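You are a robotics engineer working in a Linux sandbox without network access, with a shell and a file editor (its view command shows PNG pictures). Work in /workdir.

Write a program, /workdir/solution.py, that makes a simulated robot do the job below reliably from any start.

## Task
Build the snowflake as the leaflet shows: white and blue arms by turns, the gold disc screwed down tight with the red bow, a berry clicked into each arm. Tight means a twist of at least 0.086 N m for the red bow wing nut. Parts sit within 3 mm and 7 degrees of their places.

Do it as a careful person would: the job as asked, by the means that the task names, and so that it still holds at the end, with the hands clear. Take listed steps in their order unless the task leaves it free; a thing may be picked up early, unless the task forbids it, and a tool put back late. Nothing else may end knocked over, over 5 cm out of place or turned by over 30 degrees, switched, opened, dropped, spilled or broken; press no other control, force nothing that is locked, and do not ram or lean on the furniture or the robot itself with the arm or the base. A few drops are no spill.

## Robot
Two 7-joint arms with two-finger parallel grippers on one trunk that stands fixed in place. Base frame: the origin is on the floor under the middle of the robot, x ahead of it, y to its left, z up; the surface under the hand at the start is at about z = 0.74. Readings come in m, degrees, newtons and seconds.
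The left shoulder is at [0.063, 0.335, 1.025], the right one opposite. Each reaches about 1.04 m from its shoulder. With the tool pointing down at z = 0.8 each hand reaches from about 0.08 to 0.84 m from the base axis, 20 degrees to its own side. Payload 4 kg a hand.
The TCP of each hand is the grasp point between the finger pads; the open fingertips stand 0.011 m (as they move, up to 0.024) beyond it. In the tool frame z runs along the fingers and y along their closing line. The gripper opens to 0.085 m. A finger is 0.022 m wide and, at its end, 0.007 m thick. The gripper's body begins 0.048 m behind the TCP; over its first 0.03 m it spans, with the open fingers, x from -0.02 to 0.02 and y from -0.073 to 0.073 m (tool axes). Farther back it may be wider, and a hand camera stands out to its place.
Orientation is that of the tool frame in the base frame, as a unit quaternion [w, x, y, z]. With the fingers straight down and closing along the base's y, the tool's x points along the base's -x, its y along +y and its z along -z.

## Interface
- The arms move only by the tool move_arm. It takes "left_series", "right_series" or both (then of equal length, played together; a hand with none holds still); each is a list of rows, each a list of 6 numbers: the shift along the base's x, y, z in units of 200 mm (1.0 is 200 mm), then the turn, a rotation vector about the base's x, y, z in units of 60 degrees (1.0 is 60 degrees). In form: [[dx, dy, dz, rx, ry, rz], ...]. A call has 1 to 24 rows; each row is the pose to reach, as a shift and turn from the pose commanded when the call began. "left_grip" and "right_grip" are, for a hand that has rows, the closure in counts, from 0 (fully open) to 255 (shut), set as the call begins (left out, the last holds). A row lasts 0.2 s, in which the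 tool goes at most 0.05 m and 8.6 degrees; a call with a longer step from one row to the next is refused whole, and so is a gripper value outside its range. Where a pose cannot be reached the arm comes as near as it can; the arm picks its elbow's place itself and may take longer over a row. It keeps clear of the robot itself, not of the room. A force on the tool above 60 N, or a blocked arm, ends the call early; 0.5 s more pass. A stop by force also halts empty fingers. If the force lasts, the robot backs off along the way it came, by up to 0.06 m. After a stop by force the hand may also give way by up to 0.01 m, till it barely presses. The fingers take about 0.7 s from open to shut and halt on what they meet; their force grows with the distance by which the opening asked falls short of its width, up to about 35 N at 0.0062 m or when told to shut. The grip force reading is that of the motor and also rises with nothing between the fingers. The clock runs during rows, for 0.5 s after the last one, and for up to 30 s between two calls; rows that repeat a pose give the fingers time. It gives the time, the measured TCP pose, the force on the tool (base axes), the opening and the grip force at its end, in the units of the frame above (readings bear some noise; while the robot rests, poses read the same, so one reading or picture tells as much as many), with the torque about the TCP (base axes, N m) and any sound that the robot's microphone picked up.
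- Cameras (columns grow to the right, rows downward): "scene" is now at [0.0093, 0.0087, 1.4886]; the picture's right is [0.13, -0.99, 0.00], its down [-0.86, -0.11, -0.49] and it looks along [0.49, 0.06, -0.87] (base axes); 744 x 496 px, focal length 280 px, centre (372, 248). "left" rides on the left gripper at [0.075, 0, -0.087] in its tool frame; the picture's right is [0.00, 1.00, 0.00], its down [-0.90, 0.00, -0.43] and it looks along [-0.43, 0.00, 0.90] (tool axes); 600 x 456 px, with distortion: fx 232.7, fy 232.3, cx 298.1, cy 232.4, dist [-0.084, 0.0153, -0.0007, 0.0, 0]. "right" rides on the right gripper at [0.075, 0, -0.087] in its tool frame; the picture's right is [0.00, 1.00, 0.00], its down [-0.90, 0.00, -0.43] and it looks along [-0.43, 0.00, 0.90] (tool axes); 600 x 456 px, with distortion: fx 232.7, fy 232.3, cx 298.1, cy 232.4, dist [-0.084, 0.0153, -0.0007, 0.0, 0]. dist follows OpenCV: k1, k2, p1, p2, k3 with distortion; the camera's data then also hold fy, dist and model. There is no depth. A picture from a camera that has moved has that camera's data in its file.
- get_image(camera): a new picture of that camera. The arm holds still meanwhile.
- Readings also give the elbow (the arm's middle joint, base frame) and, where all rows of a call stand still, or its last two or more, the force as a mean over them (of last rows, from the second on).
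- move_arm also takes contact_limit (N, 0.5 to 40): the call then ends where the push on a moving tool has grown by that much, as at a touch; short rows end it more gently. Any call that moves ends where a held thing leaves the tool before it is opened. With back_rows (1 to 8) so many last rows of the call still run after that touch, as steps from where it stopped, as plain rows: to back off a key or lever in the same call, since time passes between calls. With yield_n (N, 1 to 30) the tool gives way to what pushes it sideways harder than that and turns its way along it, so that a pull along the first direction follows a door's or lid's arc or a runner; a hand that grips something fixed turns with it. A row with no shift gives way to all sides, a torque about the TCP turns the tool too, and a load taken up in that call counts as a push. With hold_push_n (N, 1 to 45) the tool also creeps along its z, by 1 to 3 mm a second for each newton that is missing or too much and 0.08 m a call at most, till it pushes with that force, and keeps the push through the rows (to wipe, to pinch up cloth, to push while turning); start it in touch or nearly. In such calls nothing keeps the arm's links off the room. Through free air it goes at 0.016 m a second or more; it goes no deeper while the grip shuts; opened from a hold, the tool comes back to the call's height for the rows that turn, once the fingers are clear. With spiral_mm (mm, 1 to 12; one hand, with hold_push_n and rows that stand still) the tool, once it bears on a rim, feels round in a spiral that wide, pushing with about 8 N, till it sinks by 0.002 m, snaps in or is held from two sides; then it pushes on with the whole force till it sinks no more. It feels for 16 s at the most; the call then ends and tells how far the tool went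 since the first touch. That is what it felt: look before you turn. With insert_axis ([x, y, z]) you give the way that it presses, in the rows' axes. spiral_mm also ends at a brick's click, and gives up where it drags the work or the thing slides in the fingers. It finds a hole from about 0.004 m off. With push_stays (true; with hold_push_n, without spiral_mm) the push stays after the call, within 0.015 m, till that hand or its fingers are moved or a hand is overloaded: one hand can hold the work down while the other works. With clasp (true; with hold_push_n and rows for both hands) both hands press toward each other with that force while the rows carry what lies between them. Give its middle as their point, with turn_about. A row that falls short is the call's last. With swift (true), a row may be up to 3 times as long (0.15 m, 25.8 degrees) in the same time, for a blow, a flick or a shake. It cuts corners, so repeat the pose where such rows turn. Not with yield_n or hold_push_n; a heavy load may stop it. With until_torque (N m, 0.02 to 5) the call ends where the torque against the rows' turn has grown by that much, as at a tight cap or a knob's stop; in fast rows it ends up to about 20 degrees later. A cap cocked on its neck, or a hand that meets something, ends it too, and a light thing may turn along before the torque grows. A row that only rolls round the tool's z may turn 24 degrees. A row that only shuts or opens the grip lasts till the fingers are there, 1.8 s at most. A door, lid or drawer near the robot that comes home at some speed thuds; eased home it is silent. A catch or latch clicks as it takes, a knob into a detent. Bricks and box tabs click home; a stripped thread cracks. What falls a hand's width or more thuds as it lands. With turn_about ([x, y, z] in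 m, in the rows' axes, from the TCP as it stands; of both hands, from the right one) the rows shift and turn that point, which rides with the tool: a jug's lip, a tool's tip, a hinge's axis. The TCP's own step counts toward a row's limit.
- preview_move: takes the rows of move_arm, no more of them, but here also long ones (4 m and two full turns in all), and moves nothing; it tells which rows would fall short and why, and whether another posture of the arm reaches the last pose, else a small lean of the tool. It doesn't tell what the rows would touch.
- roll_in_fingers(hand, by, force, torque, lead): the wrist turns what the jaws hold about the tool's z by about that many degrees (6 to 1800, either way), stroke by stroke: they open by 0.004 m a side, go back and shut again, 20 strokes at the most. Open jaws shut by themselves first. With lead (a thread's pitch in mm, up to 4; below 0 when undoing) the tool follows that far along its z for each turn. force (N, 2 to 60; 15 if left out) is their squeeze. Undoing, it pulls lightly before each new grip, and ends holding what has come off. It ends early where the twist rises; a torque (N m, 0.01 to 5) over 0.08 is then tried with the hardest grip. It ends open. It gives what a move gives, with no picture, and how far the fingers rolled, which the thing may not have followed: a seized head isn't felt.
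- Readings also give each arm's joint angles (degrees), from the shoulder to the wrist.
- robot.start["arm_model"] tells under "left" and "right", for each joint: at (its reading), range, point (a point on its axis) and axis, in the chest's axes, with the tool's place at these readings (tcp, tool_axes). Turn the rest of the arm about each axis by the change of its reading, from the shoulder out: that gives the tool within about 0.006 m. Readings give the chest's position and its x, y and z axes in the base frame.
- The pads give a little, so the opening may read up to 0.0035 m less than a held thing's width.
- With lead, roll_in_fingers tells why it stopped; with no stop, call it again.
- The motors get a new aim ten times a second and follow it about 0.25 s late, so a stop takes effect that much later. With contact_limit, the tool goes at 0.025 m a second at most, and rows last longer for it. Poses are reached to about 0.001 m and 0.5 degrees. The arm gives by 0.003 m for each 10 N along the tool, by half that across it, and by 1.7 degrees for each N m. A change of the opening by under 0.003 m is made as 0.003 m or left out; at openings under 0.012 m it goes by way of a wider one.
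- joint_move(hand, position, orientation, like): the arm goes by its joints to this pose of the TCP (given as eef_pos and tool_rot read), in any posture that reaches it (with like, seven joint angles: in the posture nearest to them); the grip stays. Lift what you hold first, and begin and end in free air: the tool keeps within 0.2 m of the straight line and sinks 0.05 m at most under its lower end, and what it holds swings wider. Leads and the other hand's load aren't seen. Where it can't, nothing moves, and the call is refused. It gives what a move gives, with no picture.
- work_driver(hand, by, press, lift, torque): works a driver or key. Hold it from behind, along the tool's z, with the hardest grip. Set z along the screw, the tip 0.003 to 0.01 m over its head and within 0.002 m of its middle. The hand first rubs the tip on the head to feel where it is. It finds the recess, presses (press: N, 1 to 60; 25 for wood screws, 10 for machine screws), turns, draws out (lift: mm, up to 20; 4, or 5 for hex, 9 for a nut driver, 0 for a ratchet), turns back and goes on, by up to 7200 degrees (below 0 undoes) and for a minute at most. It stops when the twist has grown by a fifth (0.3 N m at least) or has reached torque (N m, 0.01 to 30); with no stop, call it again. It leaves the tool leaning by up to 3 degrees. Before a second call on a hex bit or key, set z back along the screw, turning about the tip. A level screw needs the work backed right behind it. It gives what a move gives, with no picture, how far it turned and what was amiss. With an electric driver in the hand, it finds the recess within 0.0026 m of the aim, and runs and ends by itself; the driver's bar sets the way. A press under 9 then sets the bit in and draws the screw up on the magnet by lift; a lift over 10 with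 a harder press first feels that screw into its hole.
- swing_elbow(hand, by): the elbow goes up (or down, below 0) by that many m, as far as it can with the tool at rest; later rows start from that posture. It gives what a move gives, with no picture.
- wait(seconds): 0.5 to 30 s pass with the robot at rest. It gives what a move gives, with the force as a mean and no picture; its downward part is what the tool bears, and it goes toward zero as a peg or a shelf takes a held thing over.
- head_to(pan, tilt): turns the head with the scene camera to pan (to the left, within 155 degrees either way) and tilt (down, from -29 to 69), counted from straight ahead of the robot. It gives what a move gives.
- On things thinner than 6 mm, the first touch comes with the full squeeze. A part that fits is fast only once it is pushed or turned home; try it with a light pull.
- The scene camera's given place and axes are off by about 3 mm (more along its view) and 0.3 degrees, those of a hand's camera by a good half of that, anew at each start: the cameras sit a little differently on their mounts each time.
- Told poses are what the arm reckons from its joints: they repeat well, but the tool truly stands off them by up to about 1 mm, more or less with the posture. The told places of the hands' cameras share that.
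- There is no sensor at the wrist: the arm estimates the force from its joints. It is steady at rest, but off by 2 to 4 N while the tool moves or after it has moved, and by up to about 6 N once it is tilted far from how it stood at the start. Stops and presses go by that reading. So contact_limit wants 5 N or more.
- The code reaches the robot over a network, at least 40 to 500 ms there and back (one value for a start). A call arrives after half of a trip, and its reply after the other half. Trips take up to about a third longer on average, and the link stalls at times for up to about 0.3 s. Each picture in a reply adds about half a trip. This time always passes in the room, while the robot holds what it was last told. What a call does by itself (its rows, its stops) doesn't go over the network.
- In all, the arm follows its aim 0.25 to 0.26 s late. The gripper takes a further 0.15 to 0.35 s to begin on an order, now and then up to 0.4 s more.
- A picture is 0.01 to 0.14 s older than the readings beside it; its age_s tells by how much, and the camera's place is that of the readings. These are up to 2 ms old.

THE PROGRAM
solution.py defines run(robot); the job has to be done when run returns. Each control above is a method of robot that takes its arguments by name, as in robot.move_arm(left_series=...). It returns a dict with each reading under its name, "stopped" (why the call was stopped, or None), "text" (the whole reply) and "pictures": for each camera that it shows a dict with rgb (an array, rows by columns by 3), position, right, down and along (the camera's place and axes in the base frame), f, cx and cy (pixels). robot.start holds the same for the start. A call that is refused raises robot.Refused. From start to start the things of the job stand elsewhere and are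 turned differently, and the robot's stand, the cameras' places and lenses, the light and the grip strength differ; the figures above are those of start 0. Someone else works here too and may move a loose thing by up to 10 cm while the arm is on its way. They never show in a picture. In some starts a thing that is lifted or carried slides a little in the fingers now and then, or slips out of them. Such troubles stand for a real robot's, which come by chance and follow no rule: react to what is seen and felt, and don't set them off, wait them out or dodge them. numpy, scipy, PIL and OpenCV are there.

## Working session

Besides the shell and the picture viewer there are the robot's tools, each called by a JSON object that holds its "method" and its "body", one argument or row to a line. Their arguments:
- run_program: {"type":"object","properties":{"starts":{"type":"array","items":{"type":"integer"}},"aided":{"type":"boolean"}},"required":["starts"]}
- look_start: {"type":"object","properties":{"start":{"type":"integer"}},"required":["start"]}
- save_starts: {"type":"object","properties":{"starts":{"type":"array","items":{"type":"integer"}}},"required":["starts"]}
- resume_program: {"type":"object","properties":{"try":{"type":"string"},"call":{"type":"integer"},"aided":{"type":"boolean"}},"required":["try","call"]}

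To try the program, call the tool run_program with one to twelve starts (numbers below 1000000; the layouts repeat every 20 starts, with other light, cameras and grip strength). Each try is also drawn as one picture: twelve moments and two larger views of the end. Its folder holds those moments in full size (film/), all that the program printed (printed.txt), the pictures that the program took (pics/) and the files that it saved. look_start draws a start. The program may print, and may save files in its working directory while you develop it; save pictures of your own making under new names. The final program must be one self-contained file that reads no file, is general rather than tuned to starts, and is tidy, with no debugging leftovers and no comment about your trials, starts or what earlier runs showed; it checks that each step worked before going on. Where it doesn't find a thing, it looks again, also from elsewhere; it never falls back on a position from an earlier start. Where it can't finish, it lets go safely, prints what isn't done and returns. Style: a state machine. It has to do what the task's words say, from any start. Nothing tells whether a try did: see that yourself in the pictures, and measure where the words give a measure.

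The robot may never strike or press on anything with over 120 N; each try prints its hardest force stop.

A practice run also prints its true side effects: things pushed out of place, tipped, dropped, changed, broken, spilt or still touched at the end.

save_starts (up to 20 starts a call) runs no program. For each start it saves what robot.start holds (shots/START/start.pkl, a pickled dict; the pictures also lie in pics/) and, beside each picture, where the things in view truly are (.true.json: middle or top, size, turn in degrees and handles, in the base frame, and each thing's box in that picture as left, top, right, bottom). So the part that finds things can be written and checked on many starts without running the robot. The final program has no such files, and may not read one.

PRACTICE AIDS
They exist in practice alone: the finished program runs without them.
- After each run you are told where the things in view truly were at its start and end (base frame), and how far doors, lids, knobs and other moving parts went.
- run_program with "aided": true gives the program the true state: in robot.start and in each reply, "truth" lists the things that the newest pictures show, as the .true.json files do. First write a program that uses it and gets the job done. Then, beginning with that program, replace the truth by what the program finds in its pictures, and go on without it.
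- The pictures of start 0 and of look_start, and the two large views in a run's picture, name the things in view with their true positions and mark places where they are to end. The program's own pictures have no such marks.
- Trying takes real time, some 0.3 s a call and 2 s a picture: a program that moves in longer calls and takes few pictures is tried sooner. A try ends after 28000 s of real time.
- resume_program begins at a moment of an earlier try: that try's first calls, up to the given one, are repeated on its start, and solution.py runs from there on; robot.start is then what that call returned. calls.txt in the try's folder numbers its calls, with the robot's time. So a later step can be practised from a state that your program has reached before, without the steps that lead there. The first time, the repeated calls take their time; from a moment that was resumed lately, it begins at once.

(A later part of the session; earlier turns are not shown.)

```bash
cd /workdir && ls && wc -l src/* && cat build.sh py lg.sh
```

```text
__pycache__
build.sh
dev.py
lg.sh
meas.py
mont.py
o.png
old
pics
py
runs
shots
solution.py
src
start0
sub.py
v
vis.py
x
  164 src/a_base.py
  121 src/b_view.py
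  296 src/c_shape.py
  215 src/d_find.py
  228 src/e_hand.py
  129 src/f_bench.py
  271 src/g_plan.py
   56 src/h_pilot.py
  258 src/i_skills.py
  235 src/j_job.py
 1973 total
#!/bin/bash
# ./build.sh            -> the real program
# ./build.sh x/dbg.py   -> the program with a development wrapper appended (its run() wins)
cd /workdir
cat src/[a-z]_*.py "$@" > solution.py
python3 -m py_compile solution.py && wc -l solution.py
PYTHONPATH=/workdir:$PYTHONPATH OMP_NUM_THREADS=1 OPENBLAS_NUM_THREADS=1 exec python3 "$@"
#!/bin/bash
# lg.sh run t0 t1 [grep -v pattern]
awk -v a=$2 -v b=$3 '$1>=a && $1<=b' /workdir/runs/$1*/log.txt | grep -v "${4:-flew\|CHOOSE}" | sed -e 's/  */ /g' -e 's/stopped in row [0-9]* ([a-z]* hand): the force on the tool changed.*far along[^h]*/CONTACT /' -e 's/\[ /[/g' | cut -c1-${W:-210}
```

```bash
cd /workdir && cat src/a_base.py src/b_view.py src/c_shape.py
```

```text
"""Builds the foam snowflake: six arms into the hub, the gold disc, the red bow, six berries.

Lengths are in metres and angles in degrees. A pose is a 4 x 4 matrix in the base frame.
"""
from copy import copy
from dataclasses import dataclass, replace
from enum import Enum
from functools import lru_cache, partial
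from itertools import product, takewhile

import cv2
import numpy as np
from scipy.ndimage import map_coordinates
from scipy.spatial import ConvexHull
from scipy.spatial.transform import Rotation

MM = 0.001
UP = np.array([0.0, 0.0, 1.0])

# The kit. Heights count from the top of the work board.
TABLE_Z = 0.74
BOARD_THICK = 9 * MM
BOARD_BOX = (-0.14, 0.16, -0.36, 0.36)         # x and y limits, seen from the hub
RACK_BOX = (0.088, 0.112, 0.16, 0.34)
RACK_TOP = 14 * MM
HUB_TOP = 17 * MM
STUD_TOP = 40 * MM
ARM_THICK = 18 * MM
ARM_SPAN = 48.7 * MM                           # across the long branches, where it is gripped
ARM_SEAT = 70.0 * MM                           # from the hub's axis to a seated arm's grip point
ARM_TAIL = -44.2 * MM
ARM_HOLE = 10.8 * MM
DISC_RADIUS = 35.3 * MM
DISC_HEIGHT = 14 * MM
BOSS_WIDTH = 29 * MM
BOW_LENGTH = 42 * MM
BOW_HEIGHT = 14 * MM
THREAD_PITCH = 1 * MM
BALL_RADIUS = 7.6 * MM
STEM_RADIUS = 2.95 * MM
STEM_TIP = 19 * MM                             # from the middle of a berry's ball
BERRY_SEAT = 7.5 * MM                          # the ball's middle over the face that it sits on
RESTING_DIP = 17.0                             # a lying berry rests level, or with its stem dipped by this
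LEAFLET_SIZE = (0.193, 0.42, 0.265)
LEAFLET_LEAN = 0.15                            # how far its top stands behind its foot


# ---------------------------------------------------------------- poses

def unit(v):
    v = np.asarray(v, float)
    return v / (np.linalg.norm(v, axis=-1, keepdims=True) + 1e-12)


def shift(x=0.0, y=0.0, z=0.0):
    pose = np.eye(4)
    pose[:3, 3] = x, y, z
    return pose


def spin(rotvec):
    """The pose of a turn by a rotation vector in degrees."""
    pose = np.eye(4)
    pose[:3, :3] = Rotation.from_rotvec(rotvec, degrees=True).as_matrix()
    return pose


def turn(axis, angle):
    i, j = {"x": (1, 2), "y": (2, 0), "z": (0, 1)}[axis]
    pose = np.eye(4)
    pose[i, i] = pose[j, j] = np.cos(np.radians(angle))
    pose[j, i] = np.sin(np.radians(angle))
    pose[i, j] = -pose[j, i]
    return pose


def placed(pose, position):
    """The same orientation at another position."""
    pose = pose.copy()
    pose[:3, 3] = position
    return pose


def inverse(pose):
    return np.linalg.inv(pose)


def apply(pose, points):
    return np.asarray(points, float) @ pose[:3, :3].T + pose[:3, 3]


def turn_between(a, b):
    """The rotation vector, in base axes, that takes pose a's orientation to pose b's."""
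    return Rotation.from_matrix(b[:3, :3] @ a[:3, :3].T).as_rotvec(degrees=True)


def angle_between(u, v):
    return float(np.degrees(np.arccos(np.clip(unit(u) @ unit(v), -1, 1))))


def turn_onto(u, v):
    """The shortest turn that takes direction u to direction v."""
    return spin(unit(np.cross(u, v)) * angle_between(u, v))


def heading(v):
    return float(np.degrees(np.arctan2(v[1], v[0])))


def wrap(angle, period=360.0):
    return (angle + period / 2) % period - period / 2


def flat(x, y, z, yaw=0.0):
    return shift(x, y, z) @ turn("z", yaw)


def pointing_down(yaw, tilt=0.0):
    """A tool orientation with the camera at the side opposite to the heading yaw.

    A tilt swings the fingertips toward the camera's side, so that the camera goes up.
    """
    return turn("z", yaw) @ turn("y", 180 + tilt)


def yaw_of(tool):
    return heading(-tool[:3, 0])


def apart(a, b):
    """The level distance between two positions."""
    return float(np.hypot(*(np.asarray(a)[:2] - np.asarray(b)[:2])))


def box(x0, x1, y0, y1, z0, z1):
    return np.array([[x, y, z] for x in (x0, x1) for y in (y0, y1) for z in (z0, z1)], float)


def rectangle(x0, x1, y0, y1):
    return np.array([[x0, y0], [x1, y0], [x1, y1], [x0, y1]])


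def ring(radius, z, count=24):
    a = np.arange(count) * 2 * np.pi / count
    return np.c_[radius * np.cos(a), radius * np.sin(a), np.full(count, z)]


def prism(outline, z0, z1):
    outline = np.asarray(outline, float)
    return np.vstack([np.c_[outline, np.full(len(outline), z)] for z in (z0, z1)])


def surface(pieces, spacing):
    """Points that cover the faces of convex pieces."""
    points = []
    for piece in pieces:
        for corners in piece[ConvexHull(piece).simplices]:
            n = int(np.ceil(np.linalg.norm(corners - np.roll(corners, 1, 0), axis=1).max() / spacing))
            i, j = np.nonzero(np.add.outer(np.arange(n + 1), np.arange(n + 1)) <= n)
            points.append(np.c_[i, j, n - i - j] @ corners / n)
    points = np.vstack(list(pieces) + points)
    return points[np.unique(np.round(points / spacing), axis=0, return_index=True)[1]]


# ---------------------------------------------------------------- pictures

class View:
    """A picture with its camera. A hand's camera has its mount in the tool frame and the opening."""

    def __init__(self, picture, mount=None, gap=0.085):
        self.rgb = picture["rgb"].astype(np.float32)
        self.eye = np.array(picture["position"], float)
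        axes = np.array([picture["right"], picture["down"], picture["along"]], float).T
        self.axes = Rotation.from_matrix(axes).as_matrix()
        self.pose = shift(*self.eye)
        self.pose[:3, :3] = self.axes
        self.focal = np.array([picture["f"], picture.get("fy", picture["f"])])
        self.centre = np.array([picture["cx"], picture["cy"]])
        self.dist = np.array(picture.get("dist", np.zeros(5)), float)
        self.channels = {}
        self.fingers = np.zeros(self.rgb.shape[:2], np.uint8)
        if mount is not None:
            self.tool = self.pose @ inverse(mount)
            self.fingers = self.cover([apply(self.tool, piece) for piece in finger_pieces(gap)])

    def within(self, frame):
        """The same picture, with its camera given in another frame."""
        view = copy(self)
        view.pose = inverse(frame) @ self.pose
        view.eye, view.axes = view.pose[:3, 3], view.pose[:3, :3]
        return view

    def project(self, points):
        q = (np.asarray(points) - self.eye) @ self.axes
        depth = np.maximum(q[..., 2], 1e-3)
        x, y = q[..., 0] / depth, q[..., 1] / depth
        r = np.minimum(x * x + y * y, 6.0)
        k1, k2, p1, p2, k3 = self.dist
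        g = 1 + r * (k1 + r * (k2 + r * k3))
        u = x * g + 2 * p1 * x * y + p2 * (r + 2 * x * x)
        v = y * g + p1 * (r + 2 * y * y) + 2 * p2 * x * y
        return np.stack([u, v], -1) * self.focal + self.centre

    def ray(self, pixel):
        seen = (np.asarray(pixel, float) - self.centre) / self.focal
        xy = seen.copy()
        for _ in range(12):
            point = self.eye + self.axes @ np.r_[xy, 1.0]
            xy += seen - (self.project(point) - self.centre) / self.focal
        return unit(self.axes @ np.r_[xy, 1.0])

    def on_level(self, pixel, z):
        ray = self.ray(pixel)
        return self.eye + ray * (z - self.eye[2]) / min(ray[2], -0.05)

    def cover(self, pieces, grow=2):
        """The mask of the pixels that these convex pieces cover."""
        mask = np.zeros(self.rgb.shape[:2], np.uint8)
        for piece in pieces:
            piece = piece[unit(piece - self.eye) @ self.axes[:, 2] > 0.15]
            if len(piece):
                cv2.fillConvexPoly(mask, cv2.convexHull(np.round(self.project(piece)).astype(np.int32)), 1)
        return cv2.dilate(mask, np.ones((2 * grow + 1, 2 * grow + 1), np.uint8))

    def shows(self, pixels, hidden=None, border=4):
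        """Which of these pixels lie in the picture and outside the mask hidden."""
        height, width = self.fingers.shape
        u, v = np.round(np.clip(pixels, -9, 9999)).astype(int).T
        inside = (u >= border) & (u < width - border) & (v >= border) & (v < height - border)
        mask = self.fingers if hidden is None else hidden
        return (inside & (mask[v.clip(0, height - 1), u.clip(0, width - 1)] == 0)).T

    def channel(self, mix):
        """The picture as one slightly smoothed channel, mixed from red, green and blue."""
        if mix not in self.channels:
            self.channels[mix] = cv2.GaussianBlur(self.rgb @ np.float32(mix), (0, 0), 0.6)
        return self.channels[mix]


def sample(image, pixels):
    return map_coordinates(image, [pixels[..., 1], pixels[..., 0]], order=1, mode="nearest")


# ---------------------------------------------------------------- the hand's shape

def fingertip(gap):
    """How far the fingertips stand beyond the TCP at this opening."""
    return np.interp(gap, np.array([0, 18, 28, 38, 52, 69, 85]) * MM,
                     np.array([24.1, 24.0, 23.6, 22.8, 20.6, 16.6, 11.0]) * MM)


def finger_pieces(gap):
    """The fingers and the palm as convex pieces in the tool frame; the two pads come first."""
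    y, tip = gap / 2 / MM, fingertip(gap) / MM
    knuckle = np.interp(gap, [0, 0.018, 0.052, 0.085], [62, 66, 71, 74])
    side = [box(-11, 11, y, y + 7.5, tip - 38, tip),
            box(-11, 11, y + 7, y + 13, tip - 40, tip - 6),
            np.vstack([box(-14, 14, y + 1, y + 28, tip - 52, tip - 41),
                       box(-14, 14, knuckle - 14, knuckle, -85, -65)]),
            np.vstack([box(-19.5, 19.5, y, y + 13, tip - 50, tip - 38),
                       box(-19.5, 19.5, 7, 20, -80, -68)])]
    pieces = [piece * [1, sign, 1] for piece in side for sign in (1, -1)]
    return [piece * MM for piece in pieces + [box(-18, 18, -32, 32, -100, -47)]]


WRIST_PIECES = [piece * MM for piece in (
    np.vstack([ring(39, -100), ring(39, -160)]),
    np.vstack([ring(42, -160), ring(48, -330)]),
    box(35, 102, -20, 20, -128, -82),
    box(-58, -30, -21, 21, -121, -82),
    box(35, 90, -47, 47, -174, -132))]
WRIST_CLOUD = surface(WRIST_PIECES, 16 * MM)


@lru_cache(maxsize=None)
def finger_cloud(millimetres):
    pieces = finger_pieces(millimetres * MM)
    return np.vstack([surface(pieces[:4], 3.5 * MM), surface(pieces[4:], 10 * MM)])


def hand_cloud(*gaps):
    """Points all over the hand, with the fingers at each of these openings."""
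    return np.vstack([WRIST_CLOUD] + [finger_cloud(round(gap / MM)) for gap in gaps])


# ---------------------------------------------------------------- the parts' shapes

# Colour mixes that are high on a part and fall across its edge.
WHITE = (0.34, 0.33, 0.33)
BLUE = (-0.7, 0.0, 1.0)
GOLD = (0.6, 0.4, -1.0)
RED = (1.0, -1.25, 0.25)
PINK = (0.4, -1.4, 1.0)
WOOD = (0.2, 0.8, -0.9)
DARK = (-0.34, -0.33, -0.33)
ANY = None          # a step in any colour, either way


@dataclass
class Edges:
    """Points on a part's edges, with the way along the edge and the way out of the part."""
    points: np.ndarray
    along: np.ndarray
    outward: np.ndarray
    mix: tuple

    def where(self, keep):
        return Edges(self.points[keep], self.along[keep], self.outward[keep], self.mix)


def outline_edges(outline, z, mix, step=1.2 * MM):
    """The edges of a level face whose outline runs counter-clockwise."""
    points, along = [], []
    for a, b in zip(outline, np.roll(outline, -1, 0)):
        length = np.linalg.norm(b - a)
        count = int((length - 1.2 * MM) / step) + 1
        for s in length / 2 + (np.arange(count) - (count - 1) / 2) * step:
            points.append([*(a + (b - a) * s / length), z])
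            along.append([*(b - a) / length, 0.0])
    return Edges(np.array(points), np.array(along), np.cross(along, UP), mix)


def circle_edges(radius, z, mix, count, hole=False, x=0.0):
    radial = ring(1.0, 0.0, count)
    return Edges(radial * radius + [x, 0, z], np.cross(UP, radial), -radial if hole else radial, mix)


def outline_seen_from(eye, pieces, mix, step=0.9 * MM):
    """The edges along which a union of convex pieces stands out, as seen from eye."""
    way = unit(np.vstack(pieces).mean(0) - eye)
    right = unit(np.cross(way, np.eye(3)[np.argmin(abs(way))]))
    axes = np.array([right, np.cross(way, right)]).T

    def picture(points):
        return ((points - eye) @ axes / ((points - eye) @ way)[:, None] * 1000).astype(np.float32)

    corners = [piece[cv2.convexHull(picture(piece), returnPoints=False)[:, 0]] for piece in pieces]
    points, along, outward = [], [], []
    for k, hull in enumerate(corners):
        sides = np.roll(hull, -1, 0) - hull
        counts = np.maximum(np.round(np.linalg.norm(sides, axis=1) / step), 1).astype(int)
        side = np.repeat(np.arange(len(hull)), counts)
        share = np.concatenate([(np.arange(n) + 0.5) / n for n in counts])
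        mine = hull[side] + sides[side] * share[:, None]
        normal = unit(np.cross(sides[side], mine - eye))
        normal *= np.sign(np.sum(normal * (mine - hull.mean(0)), 1))[:, None]
        keep = np.ones(len(mine), bool)
        probe = picture(mine + normal * 0.8 * MM)
        for other in corners[:k] + corners[k + 1:]:
            a = picture(other)
            e, d = np.roll(a, -1, 0) - a, probe[:, None] - a
            cross = e[:, 0] * d[..., 1] - e[:, 1] * d[..., 0]
            keep &= ~((cross >= 0).all(1) | (cross <= 0).all(1))
        points.append(mine[keep])
        along.append(unit(sides[side])[keep])
        outward.append(normal[keep])
    return Edges(np.vstack(points), np.vstack(along), np.vstack(outward), mix)


def mirrored(half):
    """A whole outline in metres from its left half in mm, listed from tail to tip."""
    half = np.array(half, float)
    return np.vstack([half * [1, -1], half[half[:, 1] > 0][::-1]]) * MM


class Shape:
    """A part's edges to find it by and its convex pieces, in its own frame."""
    fixed_edges = ()
    pieces = ()

    def edges(self, eye):
        return self.fixed_edges


class ArmShape(Shape):
    """x runs to the tip; the origin lies on the top face between the long branches' ends."""
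    OUTLINE = mirrored([
        (-44.2, 10.55), (-26.9, 6.0), (-26.9, 8), (-12.1, 8), (-3.5, 22.9), (0, 24.35), (3.3, 22.95),
        (4.85, 18.9), (-1.45, 8), (2.8, 8.1), (6.15, 10.4), (10.7, 11.15), (15, 10.2), (17.9, 8.05),
        (22.6, 8.05), (27.8, 17.05), (31.2, 18.35), (34.45, 16.95), (36, 13.1), (33.1, 8), (35.8, 8.3),
        (48.4, 0)])

    def __init__(self, mix, squash=1.0):
        self.mix = mix
        outline = self.OUTLINE * [1, squash]
        hole = circle_edges(2.9 * MM, 0, mix, 16, hole=True, x=ARM_HOLE)
        hole.points[:, 1] *= squash
        self.fixed_edges = [outline_edges(outline, 0, mix), hole]
        count = len(outline)
        spans = [[0, 1], [2, 3, 14, 20, 21], [9, 10, 11, 12, 13]]
        groups = [span + [count - 1 - i for i in span] for span in spans]
        for branch in ([3, 4, 5, 6, 7, 8], [14, 15, 16, 17, 18, 19]):
            groups += [branch, [count - 1 - i for i in branch]]
        self.pieces = [prism(outline[group], -ARM_THICK + (4 * MM if k == 0 else 0), 0)
                       for k, group in enumerate(groups)]


class HubShape(Shape):
    """The origin lies on the top face at the stud; x runs through a slot."""

    def __init__(self):
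        sector = np.array([(42, -6.55, 0), (24.4, -11.25, 0), (24.4, 11.25, 0), (42, 6.55, 0),
                           (42, 24.25, 0)]) * MM
        self.outline = np.vstack([apply(turn("z", 60 * k), sector) for k in range(6)])[:, :2]
        self.fixed_edges = [outline_edges(self.outline, 0, WHITE)]
        self.pieces = [prism(self.outline[4::5], -HUB_TOP, 0),
                       np.vstack([ring(3 * MM, 0, 8), ring(3 * MM, STUD_TOP - HUB_TOP, 8)])]

    def rim(self):
        """The hub with only its outer edges, which stay in sight when its slots are filled."""
        edges = self.fixed_edges[0]
        radial = np.sum(edges.points * edges.outward, 1)
        shape = Shape()
        shape.fixed_edges = [edges.where((radial > 41 * MM) & (np.linalg.norm(edges.points, axis=1) > 43.2 * MM))]
        shape.pieces = self.pieces
        return shape


class DiscShape(Shape):
    """The origin lies in the middle of the underside."""

    def __init__(self):
        self.pieces = [np.vstack([ring(DISC_RADIUS, 0, 72), ring(DISC_RADIUS, 3 * MM, 72)]),
                       np.vstack([ring(BOSS_WIDTH / 2, 3 * MM), ring(BOSS_WIDTH / 2, DISC_HEIGHT)])]
        self.hole = circle_edges(3.2 * MM, DISC_HEIGHT, GOLD, 24, hole=True)

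    def edges(self, eye):
        return [outline_seen_from(eye, self.pieces, GOLD, 3 * MM), self.hole]


class BowShape(Shape):
    """The origin lies at the mouth of the thread, z along the thread and x along the wings."""

    def __init__(self):
        wing = np.array([(6, -2.7), (19.1, -7.3), (20.7, -5.2), (20.7, 5.2), (19.1, 7.3), (6, 2.7)]) * MM
        knot = np.vstack([ring(7.2 * MM, 0), ring(7.2 * MM, 11 * MM), ring(5.3 * MM, BOW_HEIGHT)])
        self.pieces = [knot] + [prism(wing * sign, 0, 12.5 * MM) for sign in (1, -1)]

    def edges(self, eye):
        return [outline_seen_from(eye, self.pieces, RED)]


class BerryShape(Shape):
    """The origin lies in the middle of the ball, and the stem runs along -z."""

    def __init__(self, ball_mix, stem_mix):
        self.ball_mix, self.stem_mix = ball_mix, stem_mix
        lifts = np.radians(np.arange(-75, 90, 30))
        ball = np.vstack([ring(BALL_RADIUS * np.cos(a), BALL_RADIUS * np.sin(a), 12) for a in lifts])
        self.stem = np.vstack([ring(STEM_RADIUS, -BERRY_SEAT, 16), ring(STEM_RADIUS, 1.4 * MM - STEM_TIP, 16),
                               ring(STEM_RADIUS - 1.1 * MM, -STEM_TIP, 16)])
        self.pieces = [ball, self.stem]
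        sides = np.repeat([[0, 1.0, 0], [0, -1.0, 0]], 5, 0)
        depths = np.tile(np.linspace(10.5 * MM, STEM_TIP - 1.5 * MM, 5), 2)
        self.flanks = Edges(sides * STEM_RADIUS - np.outer(depths, UP), np.tile(UP, (10, 1)), sides, WOOD)

    def edges(self, eye):
        way, distance = unit(eye), np.linalg.norm(eye)
        radial = apply(turn_onto(UP, way + 1e-6), ring(1.0, 0.0, 48))
        lean = BALL_RADIUS / distance
        outward = radial * np.sqrt(1 - lean ** 2) + way * lean
        ball = Edges(outward * BALL_RADIUS, np.cross(way, radial), outward, self.ball_mix)
        stem = outline_seen_from(eye, [self.stem], self.stem_mix, 0.6 * MM)
        sight = unit(stem.points - eye)
        off_ball = np.linalg.norm(np.cross(sight, eye), axis=1) > BALL_RADIUS + 0.8 * MM
        return [ball.where(outward[:, 2] > -0.55), stem.where(off_ball & (stem.points[:, 2] < -9.5 * MM))]


class BoardShape(Shape):
    """The work board with its berry rack; the origin lies on the top face under the hub."""

    def __init__(self):
        self.fixed_edges = [outline_edges(rectangle(*BOARD_BOX), 0, DARK, 12 * MM)]
        self.pieces = [box(*BOARD_BOX, -BOARD_THICK, 0), box(*RACK_BOX, 0, RACK_TOP)]


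class LeafletShape(Shape):
    """A card that leans back on a stand; the origin lies in the middle of its foot, x to its back."""

    def __init__(self):
        depth, width, height = LEAFLET_SIZE
        foot, run = shift(-depth / 2, 0, 5 * MM), [LEAFLET_LEAN, height - 5 * MM]
        corners = rectangle(0, np.hypot(*run), -width / 2, width / 2)
        face, lean = outline_edges(corners, 0, WHITE, 20 * MM), turn("y", -heading(run))
        self.fixed_edges = [Edges(apply(foot @ lean, face.points), apply(lean, face.along),
                                  apply(lean, face.outward), WHITE)]
        self.pieces = [box(LEAFLET_LEAN * k / 16 - depth / 2, depth / 2, -width / 2, width / 2,
                           height * k / 16, height * (k + 1) / 16) for k in range(16)]


ARMS = {"white": ArmShape(WHITE), "blue": ArmShape(BLUE)}
HUB, DISC, BOW, BERRY = HubShape(), DiscShape(), BowShape(), BerryShape(RED, WOOD)
SHADED_BERRY = BerryShape(ANY, ANY)
BOARD, LEAFLET = BoardShape(), LeafletShape()
SHAPES = {**ARMS, "disc": DISC, "bow": BOW, "berry": BERRY}
CLOUDS = {kind: surface(shape.pieces, 4 * MM) for kind, shape in SHAPES.items()}


# ---------------------------------------------------------------- fitting a shape to pictures

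@dataclass
class Fit:
    pose: np.ndarray
    match: float        # the share of the edge points in sight that have an edge right at them
    seen: float         # the share of the edge points that are in sight
    matches: list       # match for each group of edges

    def good(self, match=0.6, seen=0.3):
        return self.match >= match and self.seen >= seen


def search_edges(view, edges, pose, reach, hidden):
    """Looks across each projected edge point for the three strongest steps in colour.

    Returns how the points move across their edges with the pose, and the steps' offsets in pixels.
    """
    points = apply(pose, edges.points)
    pixels = view.project(points)
    shown = view.shows(pixels, hidden) if len(points) else np.zeros(0, bool)
    points, pixels = points[shown], pixels[shown]
    slope = np.stack([view.project(points + step) - pixels for step in np.eye(3) * 1e-5], -1) / 1e-5
    along = unit(np.einsum("nij,nj->ni", slope, edges.along[shown] @ pose[:3, :3].T))
    outward = np.einsum("nij,nj->ni", slope, edges.outward[shown] @ pose[:3, :3].T)
    across = along[:, ::-1] * [1, -1]
    across *= np.sign(np.sum(across * outward, 1))[:, None]
    steps = np.arange(-reach - 1.25, reach + 1.3, 0.25)
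    lines = pixels[:, None] + steps[:, None] * across[:, None]
    mixes = [edges.mix] if edges.mix else [(0.6, 0, 0), (0, 0.6, 0), (0, 0, 0.6)]
    profiles = np.array([sum(sample(view.channel(mix), lines + k * along[:, None]) for k in (-0.7, 0, 0.7)) / 3
                         for mix in mixes])
    falls, steps = profiles[..., :-8] - profiles[..., 8:], steps[4:-4]
    fall = falls[0] if edges.mix else np.linalg.norm(falls, axis=0)
    before, here, after = fall[:, :-2], fall[:, 1:-1], fall[:, 2:]
    peak = (here >= before) & (here > after) & (here > 7) & (here > 0.3 * fall.max(1, keepdims=True, initial=0))
    exact = steps[1:-1] + 0.125 * (before - after) / np.minimum(before - 2 * here + after, -1e-6)
    best = np.argsort(-here * peak, axis=1)[:, :3]
    offsets = np.take_along_axis(np.where(peak, exact, 1e3), best, 1)
    pull = np.einsum("ni,nij->nj", across, slope)
    jacobian = np.c_[pull * MM, np.cross(points - pose[:3, 3], pull) * np.pi / 180, np.ones(len(points))]
    return jacobian, offsets


def fit(views, shape, start, slack, reaches=(6, 4, 2.5, 1.5), hidden=None, prior=None):
    """Moves a shape from the pose start till its edges lie on those of the pictures.

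    slack tells how far the pose may lie from prior (start, if there is none): in mm along the
    base axes and in degrees about them. hidden holds a mask for each view, else the fingers hide.
    """
    pose, bloom = start.copy(), 0.0
    prior = start if prior is None else prior
    stiffness = 1 / np.r_[slack, 0.15] ** 2
    hidden = hidden or [None] * len(views)
    for reach in reaches:
        found, total = [], 0
        for view, mask in zip(views, hidden):
            for edges in shape.edges(apply(inverse(pose), view.eye)):
                found.append(search_edges(view, edges, pose, reach, mask))
                total += len(edges.points)
        jacobian, offsets = (np.vstack(part) for part in zip(*found))
        if len(offsets) < 8:
            return Fit(pose, 0.0, 0.0, [0.0] * len(found))
        gone = np.r_[(pose - prior)[:3, 3] / MM, turn_between(prior, pose), 0.0]
        step = np.r_[np.zeros(6), bloom]
        for width in np.geomspace(reach * 0.6, max(reach * 0.2, 0.35), 6):
            misses = offsets - (jacobian @ step)[:, None]
            miss = misses[np.arange(len(misses)), abs(misses).argmin(1)]
            weight = (abs(miss) < 100) / (1 + (miss / width) ** 2) ** 2 / max(width, 0.6) ** 2
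            normal = jacobian.T @ (jacobian * weight[:, None]) + np.diag(stiffness)
            step += np.linalg.solve(normal, jacobian.T @ (weight * miss) - stiffness * (gone + step))
        pose = placed(spin(step[3:6]) @ pose, pose[:3, 3] + step[:3] * MM)
        bloom = step[6]
    hit = abs(offsets - (jacobian @ step)[:, None]).min(1) < 0.7
    groups = np.split(hit, np.cumsum([len(part[1]) for part in found])[:-1])
    return Fit(pose, float(hit.mean()), len(hit) / total, [g.sum() / max(len(g), 1) for g in groups])


def best_fit(views, shape, starts, slack, **options):
    fits = [fit(views, shape, start, slack, **options) for start in starts]
    return max(fits, key=lambda f: f.match * np.sqrt(f.seen))
```

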